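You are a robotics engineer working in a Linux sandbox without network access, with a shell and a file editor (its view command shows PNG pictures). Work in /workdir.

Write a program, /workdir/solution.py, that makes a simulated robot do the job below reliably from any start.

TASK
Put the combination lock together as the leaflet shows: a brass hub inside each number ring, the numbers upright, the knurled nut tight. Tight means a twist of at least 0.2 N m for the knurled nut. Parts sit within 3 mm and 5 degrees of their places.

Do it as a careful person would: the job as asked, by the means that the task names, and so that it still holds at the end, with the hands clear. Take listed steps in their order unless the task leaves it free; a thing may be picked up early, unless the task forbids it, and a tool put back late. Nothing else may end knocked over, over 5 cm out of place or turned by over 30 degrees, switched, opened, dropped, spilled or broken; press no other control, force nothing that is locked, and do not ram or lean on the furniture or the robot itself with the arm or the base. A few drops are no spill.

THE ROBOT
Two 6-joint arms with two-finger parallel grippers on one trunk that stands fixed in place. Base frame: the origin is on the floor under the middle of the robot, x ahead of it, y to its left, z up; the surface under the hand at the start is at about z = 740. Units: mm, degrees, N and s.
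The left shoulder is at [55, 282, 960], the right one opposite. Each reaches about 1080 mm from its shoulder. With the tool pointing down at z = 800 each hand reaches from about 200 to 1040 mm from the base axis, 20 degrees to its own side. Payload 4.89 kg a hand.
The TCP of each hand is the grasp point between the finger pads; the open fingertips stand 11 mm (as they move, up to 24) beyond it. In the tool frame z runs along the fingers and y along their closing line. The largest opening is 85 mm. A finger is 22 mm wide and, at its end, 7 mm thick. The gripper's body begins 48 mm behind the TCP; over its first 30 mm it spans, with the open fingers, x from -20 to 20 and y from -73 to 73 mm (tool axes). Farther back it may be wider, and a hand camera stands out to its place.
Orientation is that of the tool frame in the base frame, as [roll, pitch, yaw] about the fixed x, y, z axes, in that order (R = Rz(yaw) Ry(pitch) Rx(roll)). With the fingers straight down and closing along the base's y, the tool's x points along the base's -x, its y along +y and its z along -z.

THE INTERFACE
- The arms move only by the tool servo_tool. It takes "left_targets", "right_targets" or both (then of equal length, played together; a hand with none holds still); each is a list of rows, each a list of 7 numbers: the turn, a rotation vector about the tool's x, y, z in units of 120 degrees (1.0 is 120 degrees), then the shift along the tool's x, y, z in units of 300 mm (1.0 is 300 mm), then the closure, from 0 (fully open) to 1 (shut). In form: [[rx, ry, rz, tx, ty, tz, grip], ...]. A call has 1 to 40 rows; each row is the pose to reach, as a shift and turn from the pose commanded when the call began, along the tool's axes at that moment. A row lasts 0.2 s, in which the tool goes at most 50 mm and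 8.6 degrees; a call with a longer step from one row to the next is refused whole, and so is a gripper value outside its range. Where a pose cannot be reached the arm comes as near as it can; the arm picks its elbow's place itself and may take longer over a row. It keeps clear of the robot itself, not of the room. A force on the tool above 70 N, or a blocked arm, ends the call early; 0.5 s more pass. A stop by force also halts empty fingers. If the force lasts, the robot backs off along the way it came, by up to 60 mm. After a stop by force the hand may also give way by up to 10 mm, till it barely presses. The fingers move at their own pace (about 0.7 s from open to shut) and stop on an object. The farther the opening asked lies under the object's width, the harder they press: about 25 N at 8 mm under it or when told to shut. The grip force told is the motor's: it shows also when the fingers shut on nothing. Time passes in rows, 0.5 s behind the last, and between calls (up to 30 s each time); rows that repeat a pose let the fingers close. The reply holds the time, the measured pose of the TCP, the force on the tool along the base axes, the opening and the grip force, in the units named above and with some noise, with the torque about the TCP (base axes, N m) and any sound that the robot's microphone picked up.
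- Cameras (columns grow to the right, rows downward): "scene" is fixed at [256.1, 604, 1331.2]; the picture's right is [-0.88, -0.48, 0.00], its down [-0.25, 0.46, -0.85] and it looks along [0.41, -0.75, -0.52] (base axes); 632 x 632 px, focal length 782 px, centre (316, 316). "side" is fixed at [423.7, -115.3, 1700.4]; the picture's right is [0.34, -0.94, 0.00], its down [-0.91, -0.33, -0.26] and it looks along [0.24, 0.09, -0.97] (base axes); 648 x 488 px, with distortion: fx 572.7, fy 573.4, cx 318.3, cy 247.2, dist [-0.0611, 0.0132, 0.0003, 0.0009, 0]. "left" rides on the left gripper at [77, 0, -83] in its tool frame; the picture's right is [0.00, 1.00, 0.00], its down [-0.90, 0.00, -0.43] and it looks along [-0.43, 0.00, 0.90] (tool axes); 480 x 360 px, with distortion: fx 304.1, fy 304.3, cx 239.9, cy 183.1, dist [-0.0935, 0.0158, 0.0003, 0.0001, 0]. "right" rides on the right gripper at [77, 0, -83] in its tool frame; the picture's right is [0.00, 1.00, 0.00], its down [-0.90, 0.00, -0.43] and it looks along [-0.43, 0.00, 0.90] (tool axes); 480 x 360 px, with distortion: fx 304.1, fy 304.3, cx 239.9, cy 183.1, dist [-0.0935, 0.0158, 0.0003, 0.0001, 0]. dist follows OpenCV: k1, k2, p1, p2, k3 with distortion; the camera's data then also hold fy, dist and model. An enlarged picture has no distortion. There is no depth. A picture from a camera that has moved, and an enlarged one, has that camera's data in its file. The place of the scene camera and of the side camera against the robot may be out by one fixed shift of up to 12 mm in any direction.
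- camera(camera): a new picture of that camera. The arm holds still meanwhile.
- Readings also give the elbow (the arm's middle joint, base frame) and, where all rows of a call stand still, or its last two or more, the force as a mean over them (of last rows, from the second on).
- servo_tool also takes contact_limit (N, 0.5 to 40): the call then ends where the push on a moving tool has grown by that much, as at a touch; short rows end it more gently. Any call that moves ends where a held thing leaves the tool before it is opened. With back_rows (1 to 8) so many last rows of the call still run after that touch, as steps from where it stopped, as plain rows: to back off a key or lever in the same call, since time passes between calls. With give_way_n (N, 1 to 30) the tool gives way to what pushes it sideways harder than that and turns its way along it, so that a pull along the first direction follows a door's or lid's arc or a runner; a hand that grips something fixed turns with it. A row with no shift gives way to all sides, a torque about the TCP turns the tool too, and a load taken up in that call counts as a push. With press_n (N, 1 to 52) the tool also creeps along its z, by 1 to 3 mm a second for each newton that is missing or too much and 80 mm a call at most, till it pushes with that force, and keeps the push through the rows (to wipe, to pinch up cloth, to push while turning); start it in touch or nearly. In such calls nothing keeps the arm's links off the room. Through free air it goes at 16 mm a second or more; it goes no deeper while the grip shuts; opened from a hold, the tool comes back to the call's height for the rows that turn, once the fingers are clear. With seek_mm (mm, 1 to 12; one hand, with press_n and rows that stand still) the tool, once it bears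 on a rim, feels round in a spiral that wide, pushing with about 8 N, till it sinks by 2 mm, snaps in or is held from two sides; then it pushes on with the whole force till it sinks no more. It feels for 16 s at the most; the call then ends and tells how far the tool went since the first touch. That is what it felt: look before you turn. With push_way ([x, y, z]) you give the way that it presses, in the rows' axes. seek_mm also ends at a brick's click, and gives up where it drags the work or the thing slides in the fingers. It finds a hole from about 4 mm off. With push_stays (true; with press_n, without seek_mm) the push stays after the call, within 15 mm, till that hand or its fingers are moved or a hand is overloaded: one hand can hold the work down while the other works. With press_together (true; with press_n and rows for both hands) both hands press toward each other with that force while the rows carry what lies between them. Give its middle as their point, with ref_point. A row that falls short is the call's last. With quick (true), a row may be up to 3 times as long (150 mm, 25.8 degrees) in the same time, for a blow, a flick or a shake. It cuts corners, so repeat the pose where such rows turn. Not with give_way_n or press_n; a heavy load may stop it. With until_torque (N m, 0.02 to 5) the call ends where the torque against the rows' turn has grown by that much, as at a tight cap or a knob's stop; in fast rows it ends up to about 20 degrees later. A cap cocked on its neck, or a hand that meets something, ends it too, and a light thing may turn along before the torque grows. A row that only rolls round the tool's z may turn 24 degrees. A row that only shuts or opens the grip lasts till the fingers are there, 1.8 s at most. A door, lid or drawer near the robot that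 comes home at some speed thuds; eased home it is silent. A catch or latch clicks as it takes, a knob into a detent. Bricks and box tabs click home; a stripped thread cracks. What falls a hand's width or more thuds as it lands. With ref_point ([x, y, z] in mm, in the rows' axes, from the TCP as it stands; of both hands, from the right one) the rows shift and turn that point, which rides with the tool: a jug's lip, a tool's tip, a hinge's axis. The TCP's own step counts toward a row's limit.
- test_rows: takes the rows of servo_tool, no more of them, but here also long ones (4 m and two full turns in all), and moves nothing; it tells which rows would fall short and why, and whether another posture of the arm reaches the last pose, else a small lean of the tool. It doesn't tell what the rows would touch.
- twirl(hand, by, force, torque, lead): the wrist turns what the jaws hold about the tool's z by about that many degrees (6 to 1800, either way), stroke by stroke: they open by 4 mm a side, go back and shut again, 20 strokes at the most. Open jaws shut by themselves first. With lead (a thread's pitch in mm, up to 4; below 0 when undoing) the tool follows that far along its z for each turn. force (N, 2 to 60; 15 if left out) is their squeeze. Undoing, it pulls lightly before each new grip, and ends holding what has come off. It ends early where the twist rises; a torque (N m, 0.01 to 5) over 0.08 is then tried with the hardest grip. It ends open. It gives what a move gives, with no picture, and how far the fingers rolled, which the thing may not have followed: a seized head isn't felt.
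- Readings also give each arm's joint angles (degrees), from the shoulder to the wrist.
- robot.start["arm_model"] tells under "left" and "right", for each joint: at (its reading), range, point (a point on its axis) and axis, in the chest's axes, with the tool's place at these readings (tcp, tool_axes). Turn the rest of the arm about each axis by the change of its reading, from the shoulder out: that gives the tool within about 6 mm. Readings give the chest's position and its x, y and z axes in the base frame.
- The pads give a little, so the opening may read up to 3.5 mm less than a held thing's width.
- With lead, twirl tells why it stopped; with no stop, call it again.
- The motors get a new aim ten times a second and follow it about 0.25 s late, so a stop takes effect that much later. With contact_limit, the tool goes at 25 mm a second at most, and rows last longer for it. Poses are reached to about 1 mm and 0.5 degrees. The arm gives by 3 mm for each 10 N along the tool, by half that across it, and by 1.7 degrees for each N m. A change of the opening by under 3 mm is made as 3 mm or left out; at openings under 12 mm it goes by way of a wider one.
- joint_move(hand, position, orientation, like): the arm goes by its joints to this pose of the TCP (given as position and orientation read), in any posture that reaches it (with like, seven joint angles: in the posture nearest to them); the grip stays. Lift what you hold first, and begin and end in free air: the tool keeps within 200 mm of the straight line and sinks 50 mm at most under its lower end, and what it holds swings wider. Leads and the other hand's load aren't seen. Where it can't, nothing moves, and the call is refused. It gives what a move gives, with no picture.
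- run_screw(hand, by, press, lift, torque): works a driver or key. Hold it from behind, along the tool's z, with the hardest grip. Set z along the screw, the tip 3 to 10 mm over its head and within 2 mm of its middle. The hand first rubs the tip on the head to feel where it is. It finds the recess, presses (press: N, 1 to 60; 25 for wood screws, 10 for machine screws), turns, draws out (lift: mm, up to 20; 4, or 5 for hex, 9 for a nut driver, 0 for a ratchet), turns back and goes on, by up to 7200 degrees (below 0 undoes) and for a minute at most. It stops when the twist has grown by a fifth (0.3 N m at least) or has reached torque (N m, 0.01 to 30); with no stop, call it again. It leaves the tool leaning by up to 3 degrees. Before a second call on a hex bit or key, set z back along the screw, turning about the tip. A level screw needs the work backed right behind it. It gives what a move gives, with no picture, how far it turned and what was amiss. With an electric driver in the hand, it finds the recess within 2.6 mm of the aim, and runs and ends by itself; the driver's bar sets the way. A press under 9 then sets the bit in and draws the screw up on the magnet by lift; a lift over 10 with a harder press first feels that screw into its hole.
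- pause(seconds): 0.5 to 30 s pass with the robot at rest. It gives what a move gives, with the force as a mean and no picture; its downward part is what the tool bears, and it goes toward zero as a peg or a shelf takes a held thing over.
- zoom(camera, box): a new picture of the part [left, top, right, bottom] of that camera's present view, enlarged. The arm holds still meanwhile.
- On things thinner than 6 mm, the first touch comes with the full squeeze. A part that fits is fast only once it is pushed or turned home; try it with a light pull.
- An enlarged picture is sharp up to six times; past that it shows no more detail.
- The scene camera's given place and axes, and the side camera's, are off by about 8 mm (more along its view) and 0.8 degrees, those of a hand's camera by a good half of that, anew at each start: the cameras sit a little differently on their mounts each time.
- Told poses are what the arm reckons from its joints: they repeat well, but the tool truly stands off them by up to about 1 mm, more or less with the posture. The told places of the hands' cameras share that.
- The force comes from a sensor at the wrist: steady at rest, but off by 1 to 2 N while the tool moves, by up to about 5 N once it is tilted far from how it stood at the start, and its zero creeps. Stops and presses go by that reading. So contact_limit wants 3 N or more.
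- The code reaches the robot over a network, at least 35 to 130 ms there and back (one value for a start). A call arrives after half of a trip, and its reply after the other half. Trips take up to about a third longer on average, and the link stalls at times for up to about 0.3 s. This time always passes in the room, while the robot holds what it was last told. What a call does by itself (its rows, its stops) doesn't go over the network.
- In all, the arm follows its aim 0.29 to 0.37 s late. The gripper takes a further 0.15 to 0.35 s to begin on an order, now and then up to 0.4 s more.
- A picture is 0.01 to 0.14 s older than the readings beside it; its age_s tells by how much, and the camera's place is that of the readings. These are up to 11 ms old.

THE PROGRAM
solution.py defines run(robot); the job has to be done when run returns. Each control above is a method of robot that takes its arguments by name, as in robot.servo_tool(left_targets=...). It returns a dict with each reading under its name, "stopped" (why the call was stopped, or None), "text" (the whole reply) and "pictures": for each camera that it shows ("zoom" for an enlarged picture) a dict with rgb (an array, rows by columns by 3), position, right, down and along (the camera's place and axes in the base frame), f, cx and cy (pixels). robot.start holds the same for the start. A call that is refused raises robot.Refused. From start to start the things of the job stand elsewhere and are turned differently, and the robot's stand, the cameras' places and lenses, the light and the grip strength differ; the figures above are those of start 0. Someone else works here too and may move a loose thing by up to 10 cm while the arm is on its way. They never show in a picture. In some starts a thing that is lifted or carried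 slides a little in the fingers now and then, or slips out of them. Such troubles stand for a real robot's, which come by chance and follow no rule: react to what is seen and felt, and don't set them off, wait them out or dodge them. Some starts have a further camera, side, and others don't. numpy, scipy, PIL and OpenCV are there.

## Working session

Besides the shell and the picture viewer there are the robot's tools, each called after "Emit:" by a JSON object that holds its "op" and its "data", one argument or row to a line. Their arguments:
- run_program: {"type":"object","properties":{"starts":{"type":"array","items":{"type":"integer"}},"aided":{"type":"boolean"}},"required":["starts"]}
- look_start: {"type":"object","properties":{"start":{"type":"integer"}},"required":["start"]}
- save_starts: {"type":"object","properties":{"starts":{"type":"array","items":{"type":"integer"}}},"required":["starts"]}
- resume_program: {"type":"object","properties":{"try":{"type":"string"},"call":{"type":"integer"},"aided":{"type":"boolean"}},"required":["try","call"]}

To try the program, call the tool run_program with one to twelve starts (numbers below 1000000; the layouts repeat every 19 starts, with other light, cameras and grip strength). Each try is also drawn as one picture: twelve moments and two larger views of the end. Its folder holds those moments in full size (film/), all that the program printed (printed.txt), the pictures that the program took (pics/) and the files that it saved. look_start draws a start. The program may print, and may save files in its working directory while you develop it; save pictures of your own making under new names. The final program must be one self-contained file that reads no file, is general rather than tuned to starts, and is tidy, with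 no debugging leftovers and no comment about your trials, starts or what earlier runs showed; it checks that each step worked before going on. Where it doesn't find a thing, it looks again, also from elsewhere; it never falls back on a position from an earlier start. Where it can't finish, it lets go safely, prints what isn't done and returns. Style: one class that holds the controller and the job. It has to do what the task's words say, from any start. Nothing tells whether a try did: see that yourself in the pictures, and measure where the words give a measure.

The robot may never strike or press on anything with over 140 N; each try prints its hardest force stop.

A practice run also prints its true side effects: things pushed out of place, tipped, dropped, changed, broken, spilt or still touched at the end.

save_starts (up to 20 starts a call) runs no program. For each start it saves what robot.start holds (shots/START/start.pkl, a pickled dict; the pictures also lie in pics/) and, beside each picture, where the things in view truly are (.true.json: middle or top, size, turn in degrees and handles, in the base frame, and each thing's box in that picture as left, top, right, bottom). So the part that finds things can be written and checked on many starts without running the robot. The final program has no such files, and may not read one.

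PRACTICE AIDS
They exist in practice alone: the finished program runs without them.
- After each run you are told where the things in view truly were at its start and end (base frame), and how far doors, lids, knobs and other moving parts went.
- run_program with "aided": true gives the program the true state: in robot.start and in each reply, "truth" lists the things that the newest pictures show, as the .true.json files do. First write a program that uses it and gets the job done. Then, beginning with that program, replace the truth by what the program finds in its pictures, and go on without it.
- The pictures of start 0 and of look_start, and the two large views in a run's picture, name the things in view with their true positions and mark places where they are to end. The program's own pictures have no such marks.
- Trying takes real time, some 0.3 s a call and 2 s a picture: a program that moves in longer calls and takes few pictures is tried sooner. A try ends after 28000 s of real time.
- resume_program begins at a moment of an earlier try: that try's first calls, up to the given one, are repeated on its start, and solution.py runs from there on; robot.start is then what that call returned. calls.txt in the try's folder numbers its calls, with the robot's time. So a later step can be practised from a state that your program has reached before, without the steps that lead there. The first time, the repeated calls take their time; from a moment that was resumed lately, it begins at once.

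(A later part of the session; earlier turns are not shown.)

```bash
cd /workdir; sed -n 620,860p dev/main.py
```

```text
        fit = hand and self.locate(self.shoot(hand, part.centre, 30), self.part_profile(part.kind),
                                   part.centre, [part.axis], 4, enough=FAIR_FIT)
        return fit and np.linalg.norm(fit.centre - part.centre) < 6 and self.angle(fit.axis, part.axis) < 10

    def forget(self, part):
        self.parts = [other for other in self.parts if other is not part]

    def loose(self, kind):
        return [part for part in self.parts if part.kind == kind]

    def missing(self):
        """The kinds of which fewer loose parts are known than the job still needs."""
        needed = [kind for kind, _ in STEPS[self.done:]]
        return [kind for kind in SHAPES if len(self.loose(kind)) < needed.count(kind)]

    def scan(self, x, y, yaw):
        """Looks over one patch of the bench and examines each cluster of unexplained edges."""
        spot = self.from_board(x, y, self.tip[2] - TIP_OVER_BOARD)
        hand = self.missing() and self.view(spot, 345, yaw)
        if not hand:
            return
        picture = self.shoot(hand, spot, 135)
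        places, normals, lengths = self.flat_edges(picture, spot[2])
        local = self.on_board(places)
        straight = abs(normals @ self.board_axes) > 0.96
        rim = (abs(abs(local) - BOARD_SIZE / 2) < 12) | (abs(local).max(1, keepdims=True) < 52)
        lock = [self.from_board(a, b, spot[2] + c) for a, b, c in product((-39, 39), (-39, 39), (0, 33))]
        lock += [self.from_board(a, b, spot[2] + 32) for a, b in product((-50, 50), (-14, 14))]
        lock += [self.tip + [a, b, 2] for a, b in product((-8, 8), repeat=2)]
        lock = cv2.convexHull(self.project(picture, np.array(lock)).astype(np.float32))
        clear = [cv2.pointPolygonTest(lock, tuple(pixel), False) < 0 for pixel in picture.edges.tolist()]
        keep = np.array(clear, bool) & ~(rim & straight).any(1) & (self.leaflet_rise(places, 12) <= 0)
        keep &= places[:, 0] > NEAREST_X
        weights = (lengths * np.clip((picture.contrast - 0.2) / 0.3, 0, 1))[keep]
        places, doubtful = places[keep], []
        for _ in range(14):
            for part in self.parts + doubtful:
                shadow = self.to_plane(picture, self.project(picture, part.centre), spot[2])[:2]
                weights[np.linalg.norm(places - shadow, axis=1) < SHAPES[part.kind][0] + 6] = 0
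            places, weights = places[weights > 0], weights[weights > 0]
            groups = cKDTree(places).query_ball_point(places, 24)
            group = max(groups, key=lambda group: weights[group].sum(), default=[])
            if weights[group].sum() < 22 or not self.missing():
                break
            guess = np.append(np.average(places[group], 0, weights[group]), spot[2] + 2)
            part = self.identify(hand, guess)
            weights[np.linalg.norm(places - guess[:2], axis=1) < (12 if part else 24)] = 0
            if part and part.score > SURE_FIT and not self.on_edge(part):
                self.note(part)
            elif part:
                doubtful.append(part)
        for part in doubtful:
            if self.missing():
                self.examine(part.centre)

    def scan_holder(self, x, y):
        """Looks on and beside one side of the block that holds the barrel, where a scan is blind."""
        self.examine(self.from_board(x, y, self.tip[2] - TIP_OVER_BOARD + 24),
                     np.clip(np.degrees(np.arctan2(-y, -x)), -90, 90))

    def survey(self, kind):
        """Finds the parts round the board; for want of one kind, also farther out and from other sides."""
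        near = [(75, 140), (-150, 140), (-150, -140), (75, -140)]
        far = [(75, -330), (-150, -330), (-300, -150), (-300, 150), (-150, 330), (75, 330)]
        for x, y in near + [(75, 0), (-150, 0)]:
            self.scan(x, y, 0)
        looks = [(self.scan_holder, x, y) for x, y in product((34, 0, -34), (0, 34, -34)) if x or y]
        looks += [(self.scan, x, y, 0) for x, y in far]
        looks += [(self.scan, x, y, yaw) for yaw, (x, y) in product((60, -60), near)]
        for look, *where in looks:
            if not self.loose(kind):
                look(*where)

    # ------------------------------------------------------------ planning grasps

    def leaflet_rise(self, points, margin):
        """How high the leaflet's tent stands over the table at these points."""
        if self.leaflet is None:
            return np.zeros(len(points))
        across, along = (points[:, :2] @ self.leaflet.axes).T
        inward = LEAFLET_DEPTH / 2 + margin - abs(across - self.leaflet.front - LEAFLET_DEPTH / 2)
        within = (along > self.leaflet.low - 10 - margin) & (along < self.leaflet.high + 10 + margin)
        return np.maximum(inward, 0) * within * LEAFLET_HEIGHT / (LEAFLET_DEPTH / 2)

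    def relief(self, points, margin, ignore=None):
        """The height over the board of whatever stands within a margin of each point."""
        local = self.on_board(points)
        heights = self.leaflet_rise(points, margin + 2) - BOARD_THICKNESS
        blocks = [((0, 0), BOARD_SIZE / 2, 0), ((0, 0), (37, 37), 27), ((0, 0), (48, 13), 35)]
        if self.washer_bar is not None:
            blocks.append((self.washer_bar, (28, 6), 9))
        for middle, half, top in blocks:
            heights = np.maximum(heights, np.where((abs(local - middle) - half).max(1) < margin, top, -99))
        shoulder = TIP_OVER_BOARD - SPINDLE_LENGTH
        posts = [((0, 0), 7, TIP_OVER_BOARD), ((0, 0), 19, shoulder + STEPS[self.done][1] + 11)]
        for part in self.parts:
            if part is not ignore:
                top = part.centre[2] + self.half_height(part) - self.tip[2] + TIP_OVER_BOARD
                posts.append((self.on_board(part.centre), SHAPES[part.kind][0] + 2, top + 2.5))
        for middle, radius, top in posts:
            heights = np.maximum(heights, np.where(np.hypot(*(local - middle).T) < radius + margin, top, -99))
        return heights

    def hand_points(self, kind):
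        """Points that fill the hand as it shuts on a part, and the clearance that each wants."""
        radius = SHAPES[kind][0]
        wide, tip = radius + FINGER_ROOM / 2, self.fingertip(2 * radius)
        boxes = [((-11, 11), (radius, wide + 7.5), (tip - 15, tip), 3.5, 1.0),
                 ((-11, 11), (radius, wide + 14.5), (tip - 38, tip - 5), 5.5, 1.5),
                 ((-19, 19), (0, wide + 32), (-45, tip - 39), 9, 3.5),
                 ((-20, 20), (0, 73), (-105, -45), 10, 3.5),
                 ((-40, 40), (0, 40), (-300, -105), 14, 4),
                 ((-58, -30), (0, 22), (-126, -85), 10, 4),
                 ((38, 101), (0, 15), (-130, -86), 10, 4)]
        points = np.array([(*point, margin) for *spans, pitch, margin in boxes for point in product(
            *(np.linspace(low, high, int((high - low) / pitch) + 2) for low, high in spans))])
        points = np.vstack([points, points * [1, -1, 1, 1]])
        return points[:, :3], points[:, 3]

    def lowest(self, body, position, axes, slack, ignore=None):
        """The least height of the TCP over the board at which the hand touches nothing."""
        points = body[0] @ axes.T
        return (self.relief(position + points, body[1] * slack, ignore) - points[:, 2]).max()

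    @staticmethod
    def pad_cover(kind, centre, axis, tip):
        """The share of a part's height that lies well on the pads; all in the tool frame."""
        line = centre + np.linspace(-0.45, 0.45, 19)[:, None] * SHAPES[kind][4] * axis
        return np.mean((abs(line[:, 0]) < 9) & (line[:, 2] < tip - 0.3))

    def plan_grasp(self, part):
        """The best way down onto a part, across its axis and clear of everything else."""
        kind, body = part.kind, self.hand_points(part.kind)
        tip, height = self.fingertip(2 * SHAPES[kind][0]), SHAPES[kind][4]
        if np.hypot(*part.axis[:2]) < 0.12:
            axis, yaws = UP * np.sign(part.axis[2]), range(-100, 101, 10)
        else:
            axis, heading = part.axis, np.degrees(np.arctan2(part.axis[1], part.axis[0]))
            yaws = [yaw for yaw in (heading - 180, heading, heading + 180) if abs(yaw) < 112]
        if kind not in ONE_WAY_UP and axis[2] < 0:
            axis = -axis
        failed = [bad for bad in self.bad_grasps if np.linalg.norm(bad.centre - part.centre) < 8]
        options = []
        for yaw in yaws:
            aligned = -self.lean_for(axis @ self.down(yaw))
            leans = {*np.arange(-MAX_LEAN, MAX_LEAN + 1, 7.5), np.clip(aligned, -MAX_LEAN, MAX_LEAN)}
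            for lean, offset, slack in product(leans, (0, -2, 2, -4, 4, -6, 6, -8, 8), SLACK_COSTS):
                askew = abs(self.lean_for(axis @ self.down(yaw, lean)))
                cost = askew / (3 if kind == "nut" else 10) + abs(offset) / 3 + abs(yaw) / 100
                cost += SLACK_COSTS[slack]
                cost += sum(2 for bad in failed if abs(bad.yaw - yaw) < 25 and abs(bad.lean - lean) < 10)
                options.append((cost, yaw, lean, offset, slack))
        best = None
        for cost, yaw, lean, offset, slack in sorted(options):
            if best and cost >= best.cost:
                break
            axes = self.down(yaw, lean)
            depth = height / 2 - 2 if kind != "washer" else 4
            position = part.centre + axes @ [offset, 0, depth - tip]
            hands = [hand for hand in self.hands_for(position)
                     if all(self.reaches(hand, position + lift * UP, axes) for lift in (0, 150))]
            if not hands:
                continue
            floor = self.board_z(hands[0]) + self.lowest(body, position, axes, slack, part)
            touch_down = kind == "washer" and position[2] < floor - 1.5
            position[2] = max(position[2], floor + (min(1.5 * slack, 1.8) if kind != "washer" else 0.2))
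            cover = self.pad_cover(kind, (part.centre - position) @ axes, axis @ axes, tip)
            cost += 8 * max(0.8 - cover, 0)
            if cover > 0.35 and not (best and cost >= best.cost):
                best = SimpleNamespace(cost=cost, hand=hands[0], position=position, axes=axes, yaw=yaw,
                                       lean=lean, part=part, centre=part.centre, touch_down=touch_down)
        return best

    def handiest(self, kind):
        """The best grasp on any known loose part of a kind, or None."""
        plans = filter(None, map(self.plan_grasp, self.loose(kind)))
        return min(plans, key=lambda plan: plan.cost, default=None)

    # ------------------------------------------------------------- handling parts

    def relook(self, hand, part):
        """Measures a loose part afresh; it is forgotten if it is no longer there."""
        picture = self.shoot(hand, part.centre, SHAPES[part.kind][0] + 10)
        fit = self.locate(picture, self.part_profile(part.kind), part.centre, self.axes_near(part.axis, 10, 10), 8)
        if not fit or np.linalg.norm(fit.centre - part.centre) > 14:
            self.forget(part)
            raise RuntimeError(f"the {part.kind} is no longer where it was")
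        part.centre = fit.centre
        part.axis = self.read_numbers(picture, fit) if part.kind == "ring" else fit.axis

    def grips(self, hand, kind):
        return (-4 < self.reading[hand + "_finger_gap"] - 2 * SHAPES[kind][0] < 2
                and self.reading[hand + "_grasp_force"] > 4)

    def pick(self, kind):
        """Takes the handiest loose part of a kind and lifts it."""
        if kind in self.missing():
            self.survey(kind)
        plan = self.handiest(kind)
        if not plan:
            for part in self.loose(kind):
                self.forget(part)
                self.examine(part.centre)
            plan = self.handiest(kind)
        if not plan:
            self.parts.clear()
            self.maybe_on_spindle = True
            raise RuntimeError(f"no {kind} was found that can be gripped")
        part = plan.part
        for _ in range(4):
            hand, axes, above = plan.hand, plan.axes, plan.position + 32 * UP
            self.opening[hand] = 2 * SHAPES[kind][0] + FINGER_ROOM
            self.travel(hand, above, axes)
            self.relook(hand, part)
            plan = self.plan_grasp(part)
            if not plan:
                raise RuntimeError(f"the {kind} is hemmed in")
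            if self.is_over(plan.hand, plan.position, plan.axes):
                break
        else:
            raise RuntimeError(f"no steady grasp was found on the {kind}")
        self.move(hand, plan.position + 16 * UP, plan.axes, step=10)
        self.forget(part)
        self.bad_grasps.append(plan)  # Until the part is up.
        if plan.touch_down:
            self.opening[hand] -= FINGER_ROOM / 2
            self.move(hand, plan.position - 4 * UP, step=2, contact_limit=3)
            self.move(hand, self.aim[hand][0] + 0.5 * UP)
        else:
            self.move(hand, plan.position, step=4, contact_limit=5)
        position, axes = self.pose(hand)
        if position[2] - plan.position[2] > 2.5 + plan.touch_down:
            self.parts.clear()
            raise RuntimeError(f"the fingers met something beside the {kind}")
        self.set_fingers(hand, 2 * SHAPES[kind][0] - 10)
        if not self.grips(hand, kind):
            self.set_fingers(hand, 2 * SHAPES[kind][0] + FINGER_ROOM)
            raise RuntimeError(f"the fingers missed the {kind}")
        self.held = SimpleNamespace(kind=kind, hand=hand, axis=part.axis @ axes,
                                    centre=(part.centre - position) @ axes * [1, 0, 1])
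        self.rise(hand)
```

```bash
cd /workdir; cat dev/hooks.py; cat dev/faults.py; cat /tmp/F.py; cat dev/ed.py; ls runs | tail -15
```

```text
# ---- development hooks
import os, time, traceback, pickle, sys
np.set_printoptions(precision=2, suppress=True, linewidth=170)
T0=time.time()
class Dev(LockAssembler):
    n=0; nz=0
    def log(s,*a):
        print(f'[{s.n}|{s.reading["time_s"]:.0f}s|{time.time()-T0:.0f}]',*a,file=LOG,flush=True)
    def call(s,control,**k):
        r=super().call(control,**k); s.n+=1
        if control=='zoom': s.nz+=1
        extra=[x for x in r['text'].split('\n') if x and not x.startswith(('left','right','chest','time','stops so far'))]
        if control not in('zoom','camera') and (r['stopped'] or extra or len(k)>1):
            h=k.get('hand') or ('left' if 'left_targets' in k else 'right')
            s.log('  ',control,h,r[h+'_position'],r[h+'_orientation'],'F',r[h+'_contact_force'],'M',r[h+'_moment'],'gap',r[h+'_finger_gap'],[e[:60] if 'as was asked' in e else e for e in extra],r['stopped'] if r['stopped'] not in extra else '')
        return r
    def locate(s,picture,profile,centre,axes,reach,depths=(-4,0,4),tilt_play=15.0,enough=POOR_FIT):
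        t=time.process_time()
        fit=super().locate(picture,profile,centre,axes,reach,depths,tilt_play,-1)
        if enough==0: return fit
        who=sys._getframe(1).f_code.co_name
        if who.startswith('<') or who=='locate_barrel': who=sys._getframe(2).f_code.co_name
        if who=='find_on_spindle' and len(axes)>1: who='thorough'
        if who=='fit_loose': return fit if fit and fit.score>enough else None
        kind=next((k for k in SHAPES if s.part_profile(k)==profile),'barrel')
        if fit is None: s.log('locate',who,kind,'NONE'); return None
        ok=fit.score>enough
        s.log('ID' if who in('identify','examine','thorough') else 'locate',who,kind,f'z{s.nz}',fit.centre,'d',fit.centre-centre,'tilt',np.degrees(np.arcsin(fit.axis[:2])),f'score {fit.score:.2f}',len(axes),f'{time.process_time()-t:.1f}s','' if ok else 'REJ')
        if ok or who not in('identify','examine','thorough'):
            im=picture.rgb.copy()
            for u in s.outline(picture,profile,fit.centre,fit.axis,70)[1]: cv2.circle(im,(int(u[0]+.5),int(u[1]+.5)),1,(0,255,0),-1)
            cv2.imwrite(f'o{s.nz:03d}_{who}_{kind}_{len(axes)}_{fit.score:.2f}.jpg',im[...,::-1])
        return fit if ok else None
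    def identify(s,hand,guess):
        p=super().identify(hand,guess); who=sys._getframe(1).f_code.co_name.replace('scan','identify')
        if p: s.log('ID',who,p.kind,f'z{s.nz}',p.centre,'d',p.centre-guess,'tilt',np.degrees(np.arcsin(p.axis[:2])),f'score {p.score:.2f}',1,'0s',hand)
        else: s.log('ID none',who,f'z{s.nz}',guess)
        return p
    def confirm(s,part,yaw):
        r=super().confirm(part,yaw); s.log('CONFIRM',part.kind,part.centre,bool(r)); return r
    def move(s,hand,position,axes=None,*a,**k):
        before=s.aim[hand]
        try: return super().move(hand,position,axes,*a,**k)
        except RuntimeError as e:
            s.log('MOVE FAILED',hand,before[0],'->',position,'got',s.pose(hand)[0],s.reading[hand+'_orientation'],s.reading[hand+'_joint angles']); raise
    def calibrate(s,h):
        super().calibrate(h); s.log('CAL',h,s.mount[h],s.tip)
    def find_lock(s,*a):
        super().find_lock(*a); s.log('LOCK',s.tip,np.degrees(np.arctan2(s.board_axes[1,0],s.board_axes[0,0])),s.leaflet and (s.leaflet.front,round(s.leaflet.low),round(s.leaflet.high),np.degrees(s.leaflet.axes[1,0]).round(1)))
    def survey(s,*a):
        r=super().survey(*a); s.log('SURVEY',[(p.kind,*np.round(p.centre).astype(int).tolist(),int(s.angle(p.axis,UP))) for p in s.parts],'missing',s.missing()); return r
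    def plan_grasp(s,part):
        t=time.process_time(); p=super().plan_grasp(part)
        if p: s.log('plan',part.kind,part.centre,p.hand,f'cost {p.cost:.1f} yaw {np.degrees(np.arctan2(-p.axes[0,1],p.axes[1,1])):.0f} lean {np.degrees(np.arcsin(-p.axes[2,0])):.0f} in hand',(part.centre-p.position)@p.axes,f'{time.process_time()-t:.1f}s')
        else: s.log('plan',part.kind,part.centre,'NONE')
        return p
    def read_numbers(s,p,f):
        a=super().read_numbers(p,f); b=super().read_numbers(p,SimpleNamespace(centre=f.centre,axis=-f.axis))
        s.log('NUMBERS','unread' if a@b<0 else 'kept' if a@f.axis>0 else 'FLIPPED',a); return a
    def measure_held(s):
        c,a=s.held.centre,s.held.axis; r=super().measure_held()
        s.log('HELD',s.held.kind,r,c,'->',s.held.centre,f'lean {s.lean_for(a):.1f} -> {s.lean_for(s.held.axis):.1f} roll {np.degrees(s.held.axis[1]):.1f} below {s.fingers_below():.1f} gap',s.reading[s.held.hand+'_finger_gap']); return r
    def release(s,*a):
        h=s.held; p,R=s.pose(h.hand); s.log('RELEASE',h.kind,'over seat',p+R@h.centre-s.seat(),'F',s.reading[h.hand+'_contact_force']); return super().release(*a)
    def do_step(s):
        s.log('==== STEP',s.done,STEPS[s.done][0])
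        pickle.dump({k:v for k,v in vars(s).items() if k not in('robot','reading','do_step')},open(f'state{s.n:03d}.pkl','wb'))
        try: r=super().do_step()
        except Exception as e: s.log('EXC',repr(e),'' if isinstance(e,RuntimeError) else traceback.format_exc()); raise
        s.log('result',r); return r
def run(robot):
    global LOG
    LOG=open('log.txt','w'); print(time.ctime(),file=LOG)
    try: (globals().get('Faulty') or Dev)(robot).assemble()
    except Exception: traceback.print_exc(file=LOG); raise
    finally: LOG.close()

START_KEYS={(626,634):0,(656,566):1,(526,650):2,(632,538):3,(592,556):4,(535,576):5,(634,567):6,(622,529):7,(597,671):8,(656,554):9,(524,556):10,(536,540):11,(599,635):12,(630,666):13,(618,534):14,(609,547):15,(638,646):16,(606,599):17,(602,528):18}
class Faulty(Dev):
    def __init__(s,robot):
        super().__init__(robot)
        k=np.array([robot.start['left_position'][0],robot.start['right_position'][0]])
        key=min(START_KEYS,key=lambda q:np.abs(k-q).sum())
        s.faults=dict(FAULTS.get(START_KEYS[key],{})) if np.abs(k-key).sum()<2.5 else {}
        s.rev=False
    def due(s,name):
        if s.faults.get(s.done)==name:
            del s.faults[s.done]; s.log('FAULT',name,STEPS[s.done][0]); return True
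    def drop(s):
        s.set_fingers(s.held.hand,60); s.set_fingers(s.held.hand,10); raise RuntimeError('injected')
    def measure_tip(s,hand):
        r=super().measure_tip(hand)
        if s.due('beside'): s.drop()
        if s.due('above'):
            s.maybe_on_spindle=True
            s.move(hand,*s.upright_pose(s.tip+(SHAPES[s.held.kind][4]/2+6)*UP),step=15); s.drop()
        if s.due('offcentre'):
            s.maybe_on_spindle=True
            s.move(hand,*s.upright_pose(s.tip+[3.5,1.5,12]),step=15)
            s.move(hand,*s.upright_pose(s.seat()+[3.5,1.5,12.5]),step=8); s.drop()
        return r
    def read_numbers(s,p,f):
        if not s.rev: return super().read_numbers(p,f)
        return -super().read_numbers(p,SimpleNamespace(centre=f.centre,axis=-f.axis))
    def thread_on(s):
        h=s.held
        if s.due('lift'): s.drop()
        if s.due('travel'):
            p,R=s.upright_pose(np.append(s.tip[:2]+[30,0],s.tip_z[h.hand]+24))
            s.opening[h.hand]=60; s.move(h.hand,p,R); s.set_fingers(h.hand,10); raise RuntimeError('injected')
        if s.rev and s.sits_well():
            s.log('FAULT ring is now upside down'); s.rev=False; h.axis=-h.axis
            h.axis=-h.axis; s.lay_down(); s.only=None; raise RuntimeError('injected')
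        return super().thread_on()
    def pick(s,kind):
        if s.due('flip'):
            s.rev=True
            for p in s.parts:
                if p.kind=='ring': p.axis=-p.axis
        if s.due('nutflip'):
            for p in s.loose('nut'): p.axis=-p.axis
        return super().pick(kind)
    def fasten(s,*a):
        r=super().fasten(*a)
        if r and s.due('undo'):
            s.grip_on_spindle(s.find_on_spindle(),0); s.log('undo ->',s.twirl(-1200)); raise RuntimeError('injected')
        if r and s.due('torque'):
            s.grip_on_spindle(s.find_on_spindle(),0); h=s.active; s.set_fingers(h,0)
            for k in range(1,13):
                s.call('servo_tool',**{h+'_targets':[[0,0,0.6/120,0,0,0,1.0]]*3},until_torque=0.45)
                s.log('TQ',s.reading[h+'_orientation'],s.reading[h+'_moment'])
                if abs(s.reading[h+'_moment'][2])>0.33: break
            s.aim[h]=s.pose(h); s.release()
        return r
FAULTS={0:{10:'nutflip'},1:{2:'beside',8:'beside'},3:{1:'beside',10:'beside'},5:{8:'lift'},6:{4:'offcentre',8:'offcentre',9:'offcentre',10:'offcentre'},
11:{7:'beside',9:'lift'},12:{0:'beside',6:'beside'},13:{8:'travel'},9:{10:'nutflip'}}
P='/workdir/dev/main.py'
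s=open(P).read()
def rep(a,b,n=1):
    global s
    assert s.count(a)==n,(s.count(a),a)
    s=s.replace(a,b)
def between(a,b,new):
    global s
    i=s.index(a); j=s.index(b,i) if b else len(s)
    s=s[:i]+new+s[j:]
def save():
    import ast; ast.parse(s); open(P,'w').write(s)
011_start3
012_start3
013_start5
014_start5
015_start0
015_start1
015_start11
015_start12
015_start13
015_start16
015_start18
015_start3
015_start5
015_start6
015_start9
```

```bash
cd /workdir/runs; grep -n "FAULT" 015_start3/log.txt 015_start12/log.txt 015_start1/log.txt; awk '/FAULT beside nut/{f=1} f' 015_start3/log.txt | cut -c1-220 | head -90
```

```text
015_start3/log.txt:67:[106|191s|317] FAULT beside ring
015_start3/log.txt:247:[328|550s|707] FAULT beside nut
015_start12/log.txt:52:[83|152s|297] FAULT beside hub
015_start1/log.txt:82:[119|205s|351] FAULT beside hub
015_start1/log.txt:257:[426|791s|1101] FAULT beside washer
[328|550s|707] FAULT beside nut
[330|554s|713] EXC RuntimeError('injected') 
[330|554s|713] ==== STEP 10 nut
[330|554s|713] RELEASE nut over seat [30.91 -0.35 28.59] F [1.0, -0.4, 0.3]
[337|562s|723] ID identify hub z105 [503.49 206.5  758.73] d [-12.28  -1.26   7.67] tilt [  2.04 -87.25] score 0.41 1 0s left
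[338|562s|732] ID none identify z106 [540.57 206.33 751.06]
[340|572s|742] ID examine hub z107 [505.76 205.36 758.58] d [ 2.27 -1.15 -0.15] tilt [ 0.16 89.69] score 0.47 1 0s left
[343|582s|748] locate confirm hub z108 [506.4  208.31 744.95] d [  0.64   2.95 -13.63] tilt [ 0.84 87.6 ] score 0.13 1 0.1s REJ
[343|582s|748] CONFIRM hub [505.76 205.36 758.58] False
[347|586s|757] ID none identify z110 [ 596.65 -221.41  751.06]
[354|597s|770] ID identify hub z114 [504.35 203.09 764.62] d [-11.59   0.86  13.56] tilt [ 1.33 84.66] score 0.35 1 0s left
[355|597s|780] ID identify hub z115 [533.48 203.97 758.99] d [-6.89  1.14  7.94] tilt [ 1.61 84.79] score 0.37 1 0s left
[357|608s|790] ID examine hub z116 [506.25 205.68 758.82] d [ 1.9   2.59 -5.79] tilt [-0.63 87.02] score 0.42 1 0s left
[359|614s|802] ID examine hub z117 [531.1  205.11 767.47] d [-2.38  1.14  8.48] tilt [ 0.45 89.23] score 0.49 1 0s left
[362|623s|807] locate confirm hub z118 [534.69 199.54 775.4 ] d [ 3.58 -5.58  7.93] tilt [-0.6  86.46] score 0.15 1 0.1s REJ
[362|623s|807] CONFIRM hub [531.1  205.11 767.47] False
[364|625s|809] ID examine nut z119 [635.07 129.44 791.52] d [ 0.39 -0.64 18.47] tilt [-0.22 -0.  ] score 0.62 1 0s left
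[364|625s|809] SURVEY [('nut', 635, 129, 792, 0)] missing []
[364|625s|810] plan nut [635.07 129.44 791.52] left cost 5.0 yaw -10 lean -7 in hand [ 3.89 -0.   19.3 ] 0.8s
[367|632s|815] locate relook nut z120 [624.76 123.24 791.41] d [-10.31  -6.21  -0.11] tilt [-9.85  5.78] score 0.05 8 0.3s REJ
[367|632s|815] EXC RuntimeError('the nut is no longer where it was') 
[367|632s|815] ==== STEP 10 nut
[373|638s|826] ID identify hub z123 [503.45 206.86 758.7 ] d [-11.79  -1.29   7.64] tilt [  1.62 -87.77] score 0.40 1 0s left
[374|638s|833] ID none identify z124 [540.37 206.88 751.06]
[376|648s|849] ID examine hub z125 [506.23 205.15 758.6 ] d [ 2.78 -1.71 -0.1 ] tilt [-0.09 89.52] score 0.51 1 0s left
[379|657s|862] locate confirm hub z126 [505.02 206.39 752.78] d [-1.22  1.24 -5.82] tilt [ 0.9  87.33] score 0.14 1 0.1s REJ
[379|657s|862] CONFIRM hub [506.23 205.15 758.6 ] False
[383|662s|873] ID none identify z128 [ 596.68 -221.35  751.06]
[390|673s|895] ID identify hub z132 [505.79 204.22 759.43] d [-9.26  2.17  8.37] tilt [ 0.41 82.4 ] score 0.47 1 0s left
[391|673s|903] ID identify hub z133 [533.19 204.5  759.83] d [-7.22  1.9   8.77] tilt [-0.08 80.63] score 0.35 1 0s left
[393|684s|917] ID examine hub z134 [506.2  205.24 758.59] d [ 0.41  1.02 -0.83] tilt [-0.07 89.59] score 0.56 1 0s left
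[396|694s|923] locate confirm hub z135 [504.83 203.69 743.89] d [ -1.37  -1.55 -14.7 ] tilt [ 0.91 88.63] score 0.13 1 0.1s REJ
[396|694s|923] CONFIRM hub [506.2  205.24 758.59] False
[399|699s|933] ID examine hub z136 [534.44 205.14 758.58] d [ 1.24  0.64 -1.25] tilt [ 0.65 89.32] score 0.48 1 0s left
[402|708s|941] locate confirm hub z137 [536.19 206.5  751.58] d [ 1.75  1.35 -6.99] tilt [-0.38 87.43] score 0.13 1 0.1s REJ
[402|708s|941] CONFIRM hub [534.44 205.14 758.58] False
[405|711s|945] ID examine nut z138 [634.95 129.52 791.24] d [ 0.27 -0.56 18.19] tilt [-0.23  0.01] score 0.62 1 0s left
[405|711s|945] SURVEY [('nut', 635, 130, 791, 0)] missing []
[405|711s|946] plan nut [634.95 129.52 791.24] left cost 5.0 yaw -10 lean -7 in hand [ 3.85 -0.   19.57] 0.9s
[408|718s|951] locate relook nut z139 [628.31 121.85 780.86] d [ -6.64  -7.67 -10.38] tilt [-0.48  9.53] score 0.07 8 0.3s REJ
[408|718s|951] EXC RuntimeError('the nut is no longer where it was') 
[408|718s|951] ==== STEP 10 nut
[414|724s|962] ID none identify z142 [515.04 207.61 751.06]
[415|724s|972] ID none identify z143 [545.45 204.89 751.06]
[418|736s|984] ID none identify z145 [ 597.78 -220.28  751.06]
[425|747s|996] ID identify hub z149 [505.67 204.39 759.2 ] d [-8.57  2.34  8.14] tilt [ 0.49 82.39] score 0.48 1 0s left
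[426|747s|1006] ID identify hub z150 [533.29 204.41 759.2 ] d [-6.69  1.87  8.15] tilt [ 0.43 82.35] score 0.39 1 0s left
[428|758s|1015] ID examine hub z151 [506.1  205.25 758.56] d [ 0.43  0.86 -0.64] tilt [ 0.07 89.92] score 0.54 1 0s left
[431|767s|1021] locate confirm hub z152 [506.6  209.16 742.64] d [  0.51   3.91 -15.92] tilt [ 0.55 87.66] score 0.13 1 0.1s REJ
[431|767s|1021] CONFIRM hub [506.1  205.25 758.56] False
[434|772s|1031] ID examine hub z153 [534.23 205.06 758.57] d [ 0.94  0.65 -0.63] tilt [ 0.57 89.4 ] score 0.54 1 0s left
[437|781s|1037] locate confirm hub z154 [536.46 207.79 746.57] d [  2.24   2.73 -12.  ] tilt [ 0.25 85.36] score 0.14 1 0.1s REJ
[437|781s|1037] CONFIRM hub [534.23 205.06 758.57] False
[440|784s|1039] ID examine nut z155 [634.99 129.63 791.52] d [ 0.31 -0.45 18.46] tilt [-0.25 -0.04] score 0.63 1 0s left
[440|784s|1039] SURVEY [('nut', 635, 130, 792, 0)] missing []
[440|784s|1040] plan nut [634.99 129.63 791.52] left cost 5.0 yaw -10 lean -7 in hand [ 3.89 -0.   19.3 ] 0.8s
[443|791s|1045] locate relook nut z156 [625.94 122.93 787.46] d [-9.05 -6.7  -4.06] tilt [-6.06  4.3 ] score 0.06 8 0.2s REJ
[443|791s|1045] EXC RuntimeError('the nut is no longer where it was') 
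[443|791s|1045] ==== STEP 10 nut
[449|797s|1055] ID none identify z159 [515.32 207.66 751.06]
[450|797s|1063] ID none identify z160 [546.08 205.22 751.06]
[453|809s|1072] ID none identify z162 [ 596.7  -221.34  751.06]
[460|820s|1085] ID identify hub z166 [505.7  204.53 759.21] d [-9.39  2.27  8.15] tilt [ 0.64 82.26] score 0.45 1 0s left
[461|820s|1092] ID identify hub z167 [533.58 204.5  759.21] d [-6.    2.27  8.16] tilt [ 0.79 82.17] score 0.40 1 0s left
[463|831s|1101] ID examine hub z168 [506.08 205.19 758.56] d [ 0.38  0.65 -0.65] tilt [  0.06 -89.94] score 0.52 1 0s left
[466|840s|1107] locate confirm hub z169 [504.81 203.9  744.53] d [ -1.27  -1.29 -14.02] tilt [ -0.97 -87.79] score 0.16 1 0.1s REJ
[466|840s|1107] CONFIRM hub [506.08 205.19 758.56] False
[469|845s|1115] ID examine hub z170 [534.2  205.07 758.56] d [ 0.62  0.58 -0.66] tilt [ 0.43 89.57] score 0.50 1 0s left
[472|854s|1122] locate confirm hub z171 [536.48 206.33 752.22] d [ 2.28  1.25 -6.34] tilt [ 0.38 87.19] score 0.12 1 0.1s REJ
[472|854s|1122] CONFIRM hub [534.2  205.07 758.56] False
[475|856s|1125] ID examine nut z172 [634.69 129.59 791.42] d [ 0.01 -0.49 18.36] tilt [-0.2  -0.02] score 0.62 1 0s left
[475|856s|1125] SURVEY [('nut', 635, 130, 791, 0)] missing []
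[475|856s|1126] plan nut [634.69 129.59 791.42] left cost 5.0 yaw -10 lean -7 in hand [ 3.88 -0.   19.4 ] 0.8s
[478|863s|1130] locate relook nut z173 [626.25 123.01 786.69] d [-8.43 -6.57 -4.73] tilt [-8.37  5.93] score 0.06 8 0.2s REJ
[478|863s|1130] EXC RuntimeError('the nut is no longer where it was') 
[478|863s|1130] ==== STEP 10 nut
[484|870s|1140] ID none identify z176 [515.43 207.81 751.06]
[485|870s|1147] ID none identify z177 [546.31 205.19 751.06]
[488|881s|1160] ID none identify z179 [ 597.03 -221.31  751.06]
[495|892s|1175] ID identify hub z183 [505.75 204.48 759.21] d [-8.77  1.98  8.15] tilt [ 0.4  82.31] score 0.45 1 0s left
[496|892s|1183] ID identify hub z184 [533.44 204.42 759.21] d [-6.67  1.52  8.15] tilt [ 0.69 82.26] score 0.41 1 0s left
[498|903s|1193] ID examine hub z185 [505.83 205.44 758.59] d [ 0.07  0.95 -0.62] tilt [-0.04 89.66] score 0.48 1 0s left
[501|912s|1201] locate confirm hub z186 [504.43 202.39 740.86] d [ -1.4   -3.05 -17.73] tilt [ 1.43 88.54] score 0.11 1 0.1s REJ
[501|912s|1201] CONFIRM hub [505.83 205.44 758.59] False
[504|916s|1210] ID examine hub z187 [534.24 205.21 758.57] d [ 0.8   0.79 -0.64] tilt [ 0.54 89.44] score 0.48 1 0s left
[507|925s|1216] locate confirm hub z188 [535.92 206.05 752.89] d [ 1.68  0.84 -5.68] tilt [ 0.02 87.29] score 0.12 1 0.1s REJ
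[507|925s|1216] CONFIRM hub [534.24 205.21 758.57] False
[510|928s|1219] ID examine nut z189 [634.86 129.55 791.69] d [ 0.18 -0.53 18.63] tilt [-0.3  -0.02] score 0.62 1 0s left
[510|928s|1219] SURVEY [('nut', 635, 130, 792, 0)] missing []
[510|928s|1220] plan nut [634.86 129.55 791.69] left cost 4.9 yaw -0 lean -7 in hand [ 3.86  0.   19.54] 0.8s
```

```bash
cd /workdir/runs; ls 015_start3 | grep -E "^o1(19|20|38|39)"; ls 015_start3/pics | sed -n 115,125p;  awk '/FAULT beside hub/{f=1} f' 015_start12/log.txt | cut -c1-200 | grep -E "SURVEY|plan|relook|EXC" | head -20; cat ../dev/mont.py
```

```text
o120_relook_nut_8_0.05.jpg
o139_relook_nut_8_0.07.jpg
153_zoom.json
153_zoom.png
158_zoom.json
158_zoom.png
166_zoom.json
166_zoom.png
167_zoom.json
167_zoom.png
173_zoom.json
173_zoom.png
177_zoom.json
[85|157s|299] EXC RuntimeError('injected') 
[107|194s|375] SURVEY [('ring', 637, 44, 755, 0), ('ring', 749, -2, 755, 0), ('ring', 794, 206, 746, 0), ('ring', 780, 109, 751, 19), ('hub', 790, -56, 747, 0), ('washer', 568, 55, 760, 0), ('hub', 61
[107|194s|375] plan hub [789.92 -55.6  746.56] right cost 0.1 yaw -0 lean -0 in hand [ 0.    0.   20.34] 0.1s
[107|194s|377] plan hub [613.62 -69.38 754.98] right cost 2.3 yaw -90 lean -0 in hand [ 4.    0.   20.34] 0.7s
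[107|194s|377] plan hub [ 758.61 -124.53  754.77] right cost 0.1 yaw -0 lean -0 in hand [ 0.    0.   20.34] 0.1s
[110|213s|383] locate relook hub z57 [791.83 -53.87 745.26] d [ 1.91  1.73 -1.3 ] tilt [ 0.09 -0.01] score 0.78 8 0.3s 
[110|213s|383] plan hub [791.83 -53.87 745.26] right cost 0.1 yaw -0 lean -0 in hand [ 0.    0.   20.34] 0.1s
[124|235s|404] plan ring [636.81  43.73 755.22] left cost 1.8 yaw 70 lean -0 in hand [ 0.    0.   19.25] 0.4s
[124|235s|404] plan ring [748.53  -2.33 755.25] right cost 0.2 yaw -10 lean -0 in hand [ 0.    0.   19.25] 0.1s
[124|235s|404] plan ring [793.99 206.42 745.91] left cost 0.1 yaw -0 lean -0 in hand [ 0.    0.   19.25] 0.1s
[124|235s|404] plan ring [779.68 108.61 751.41] left cost 2.1 yaw 0 lean -15 in hand [-2.37 -0.   20.61] 0.0s
[128|244s|411] locate relook ring z61 [794.13 206.99 745.81] d [ 0.14  0.57 -0.1 ] tilt [ 0.19 -0.02] score 0.88 8 0.3s 
[128|244s|411] plan ring [794.13 206.99 745.81] left cost 0.1 yaw -0 lean -0 in hand [ 0.    0.   19.25] 0.1s
[162|301s|498] SURVEY [('ring', 637, 44, 755, 0), ('ring', 749, -2, 755, 0), ('ring', 780, 109, 751, 19), ('washer', 568, 55, 760, 0), ('hub', 614, -69, 755, 0), ('collar', 497, -228, 746, 0), ('nut',
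[162|301s|499] plan hub [613.62 -69.38 754.98] right cost 2.3 yaw -90 lean -0 in hand [ 4.    0.   20.34] 0.6s
[162|301s|499] plan hub [ 758.61 -124.53  754.77] right cost 0.1 yaw -0 lean -0 in hand [ 0.    0.   20.34] 0.1s
[165|318s|506] locate relook hub z78 [ 759.49 -125.87  754.23] d [ 0.88 -1.34 -0.54] tilt [0.09 0.07] score 0.77 8 0.3s 
[165|318s|506] plan hub [ 759.49 -125.87  754.23] right cost 0.1 yaw -0 lean -0 in hand [ 0.    0.   20.34] 0.1s
[179|339s|525] plan ring [636.81  43.73 755.22] left cost 2.0 yaw -70 lean 7 in hand [ 0.11  0.   20.11] 0.4s
[179|339s|526] plan ring [748.53  -2.33 755.25] right cost 0.2 yaw -10 lean -0 in hand [ 0.    0.   19.25] 0.1s
import sys,glob
from PIL import Image, ImageDraw
def mont(files,cols=4,w=480,h=360,out='/tmp/m.png'):
    rows=(len(files)+cols-1)//cols
    W=Image.new('RGB',(w*cols,h*rows))
    for i,f in enumerate(files):
        im=Image.open(f).convert('RGB') if isinstance(f,str) else Image.fromarray(f)
        k=min(w/im.width,h/im.height)
        if abs(k-1)>.01: im=im.resize((int(im.width*k),int(im.height*k)),Image.LANCZOS)
        if isinstance(f,str): ImageDraw.Draw(im).text((2,2),f.split('/')[-1][:-4],fill=(255,255,0))
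        W.paste(im,((i%cols)*w,(i//cols)*h))
    W.save(out)
if __name__=='__main__':
    mont(sys.argv[3:],int(sys.argv[1]),int(sys.argv[2]),int(sys.argv[2])*3//4)
```

```bash
cd /workdir/runs; awk '/FAULT beside hub/{f=1} f' 015_start12/log.txt | cut -c1-200 | grep -E "SURVEY|plan|relook|EXC" | tail -12; ls 015_start12 | grep relook | tail -3; python ../dev/mont.py 2 640 015_start3/o120* 015_start3/pics/364_zoom.png $(ls 015_start12/*relook* | tail -1)
```

```text
[631|1352s|1731] SURVEY [('ring', 780, 109, 751, 19), ('washer', 568, 55, 760, 0), ('collar', 497, -228, 746, 0), ('nut', 454, -88, 749, 0), ('hub', 683, -18, 789, 0)] missing []
[631|1352s|1733] plan hub [682.8  -18.25 789.11] right cost 4.1 yaw 10 lean -7 in hand [ 3.84  0.   21.56] 2.0s
[634|1360s|1738] locate relook hub z318 [678.56 -14.95 783.25] d [-4.24  3.3  -5.86] tilt [-13.96   0.17] score 0.11 8 0.3s REJ
[634|1360s|1738] EXC RuntimeError('the hub is no longer where it was') 
[659|1418s|1811] SURVEY [('ring', 780, 109, 751, 19), ('washer', 568, 55, 760, 0), ('collar', 497, -228, 746, 0), ('nut', 454, -88, 749, 0), ('hub', 683, -18, 789, 0)] missing []
[659|1418s|1813] plan hub [682.8  -18.16 789.12] right cost 4.1 yaw 10 lean -7 in hand [ 3.84  0.   21.55] 1.9s
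[662|1426s|1818] locate relook hub z334 [679.37 -15.45 782.61] d [-3.43  2.71 -6.51] tilt [-14.16  -0.99] score 0.13 8 0.3s REJ
[662|1426s|1818] EXC RuntimeError('the hub is no longer where it was') 
[686|1479s|1879] SURVEY [('ring', 780, 109, 751, 19), ('washer', 568, 55, 760, 0), ('collar', 497, -228, 746, 0), ('nut', 454, -88, 749, 0), ('hub', 683, -18, 789, 0)] missing []
[686|1479s|1881] plan hub [682.9  -18.26 789.13] right cost 3.8 yaw -0 lean -0 in hand [ 8.    0.   20.34] 1.6s
[689|1487s|1885] locate relook hub z349 [692.81 -26.87 783.22] d [ 9.9  -8.61 -5.91] tilt [ 5.19 -0.52] score 0.16 8 0.3s REJ
[689|1487s|1885] EXC RuntimeError('the hub is no longer where it was') 
o318_relook_hub_8_0.11.jpg
o334_relook_hub_8_0.13.jpg
o349_relook_hub_8_0.16.jpgTraceback (most recent call last):
  File "/workdir/runs/../dev/mont.py", line 14, in <module>
    mont(sys.argv[3:],int(sys.argv[1]),int(sys.argv[2]),int(sys.argv[2])*3//4)
    ~~~~^^^^^^^^^^^^^^^^^^^^^^^^^^^^^^^^^^^^^^^^^^^^^^^^^^^^^^^^^^^^^^^^^^^^^^
  File "/workdir/runs/../dev/mont.py", line 7, in mont
    im=Image.open(f).convert('RGB') if isinstance(f,str) else Image.fromarray(f)
       ~~~~~~~~~~^^^
    fp = builtins.open(filename, "rb")
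FileNotFoundError: [Errno 2] No such file or directory: '015_start3/pics/364_zoom.png'
```

View /tmp/m.png

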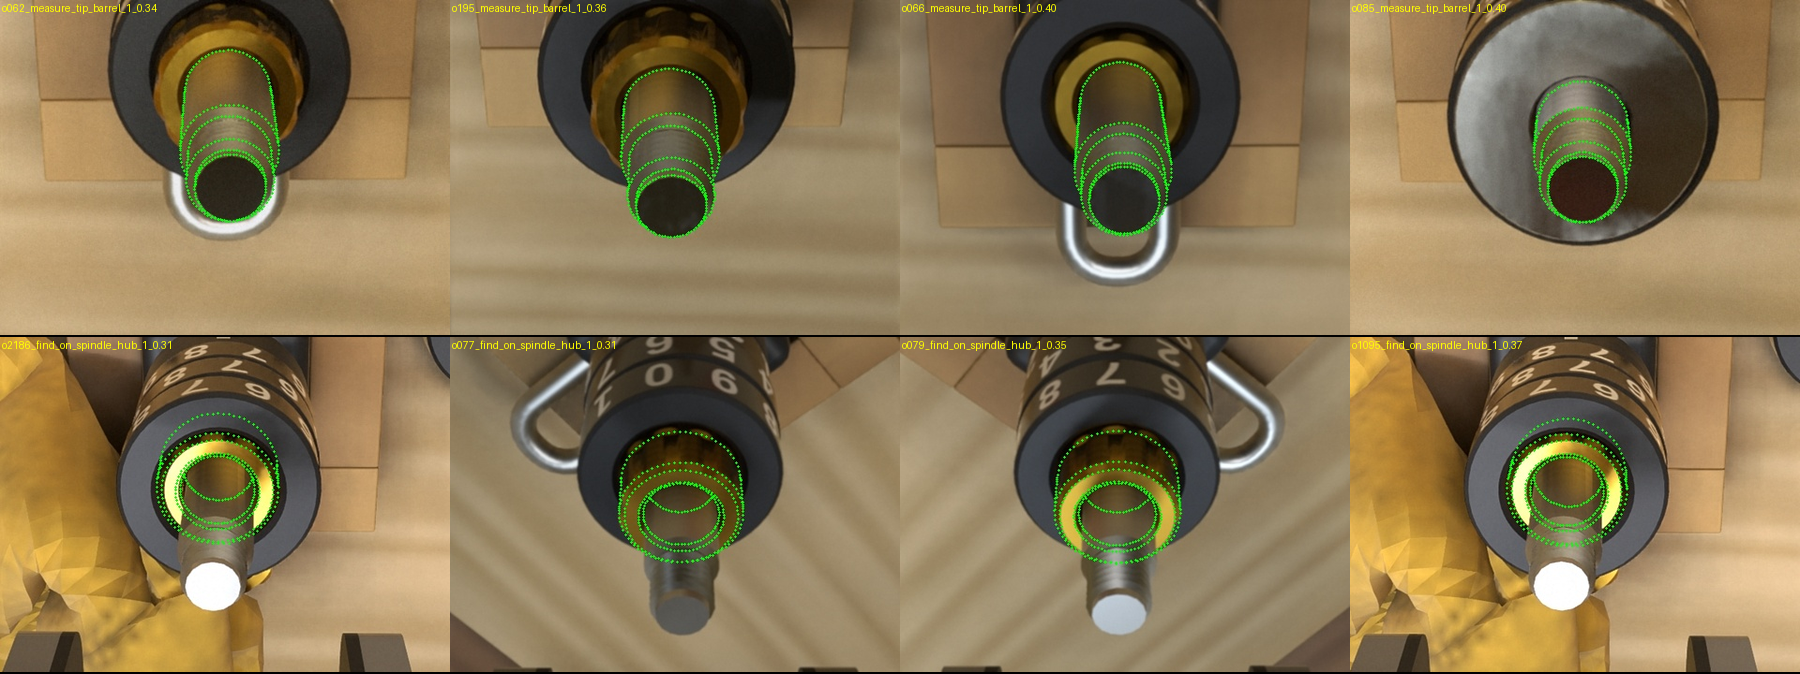

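```bash
cd /workdir/runs; python ../dev/mont.py 2 640 015_start3/o120* 015_start12/o349*
```

```text
(no output)
```

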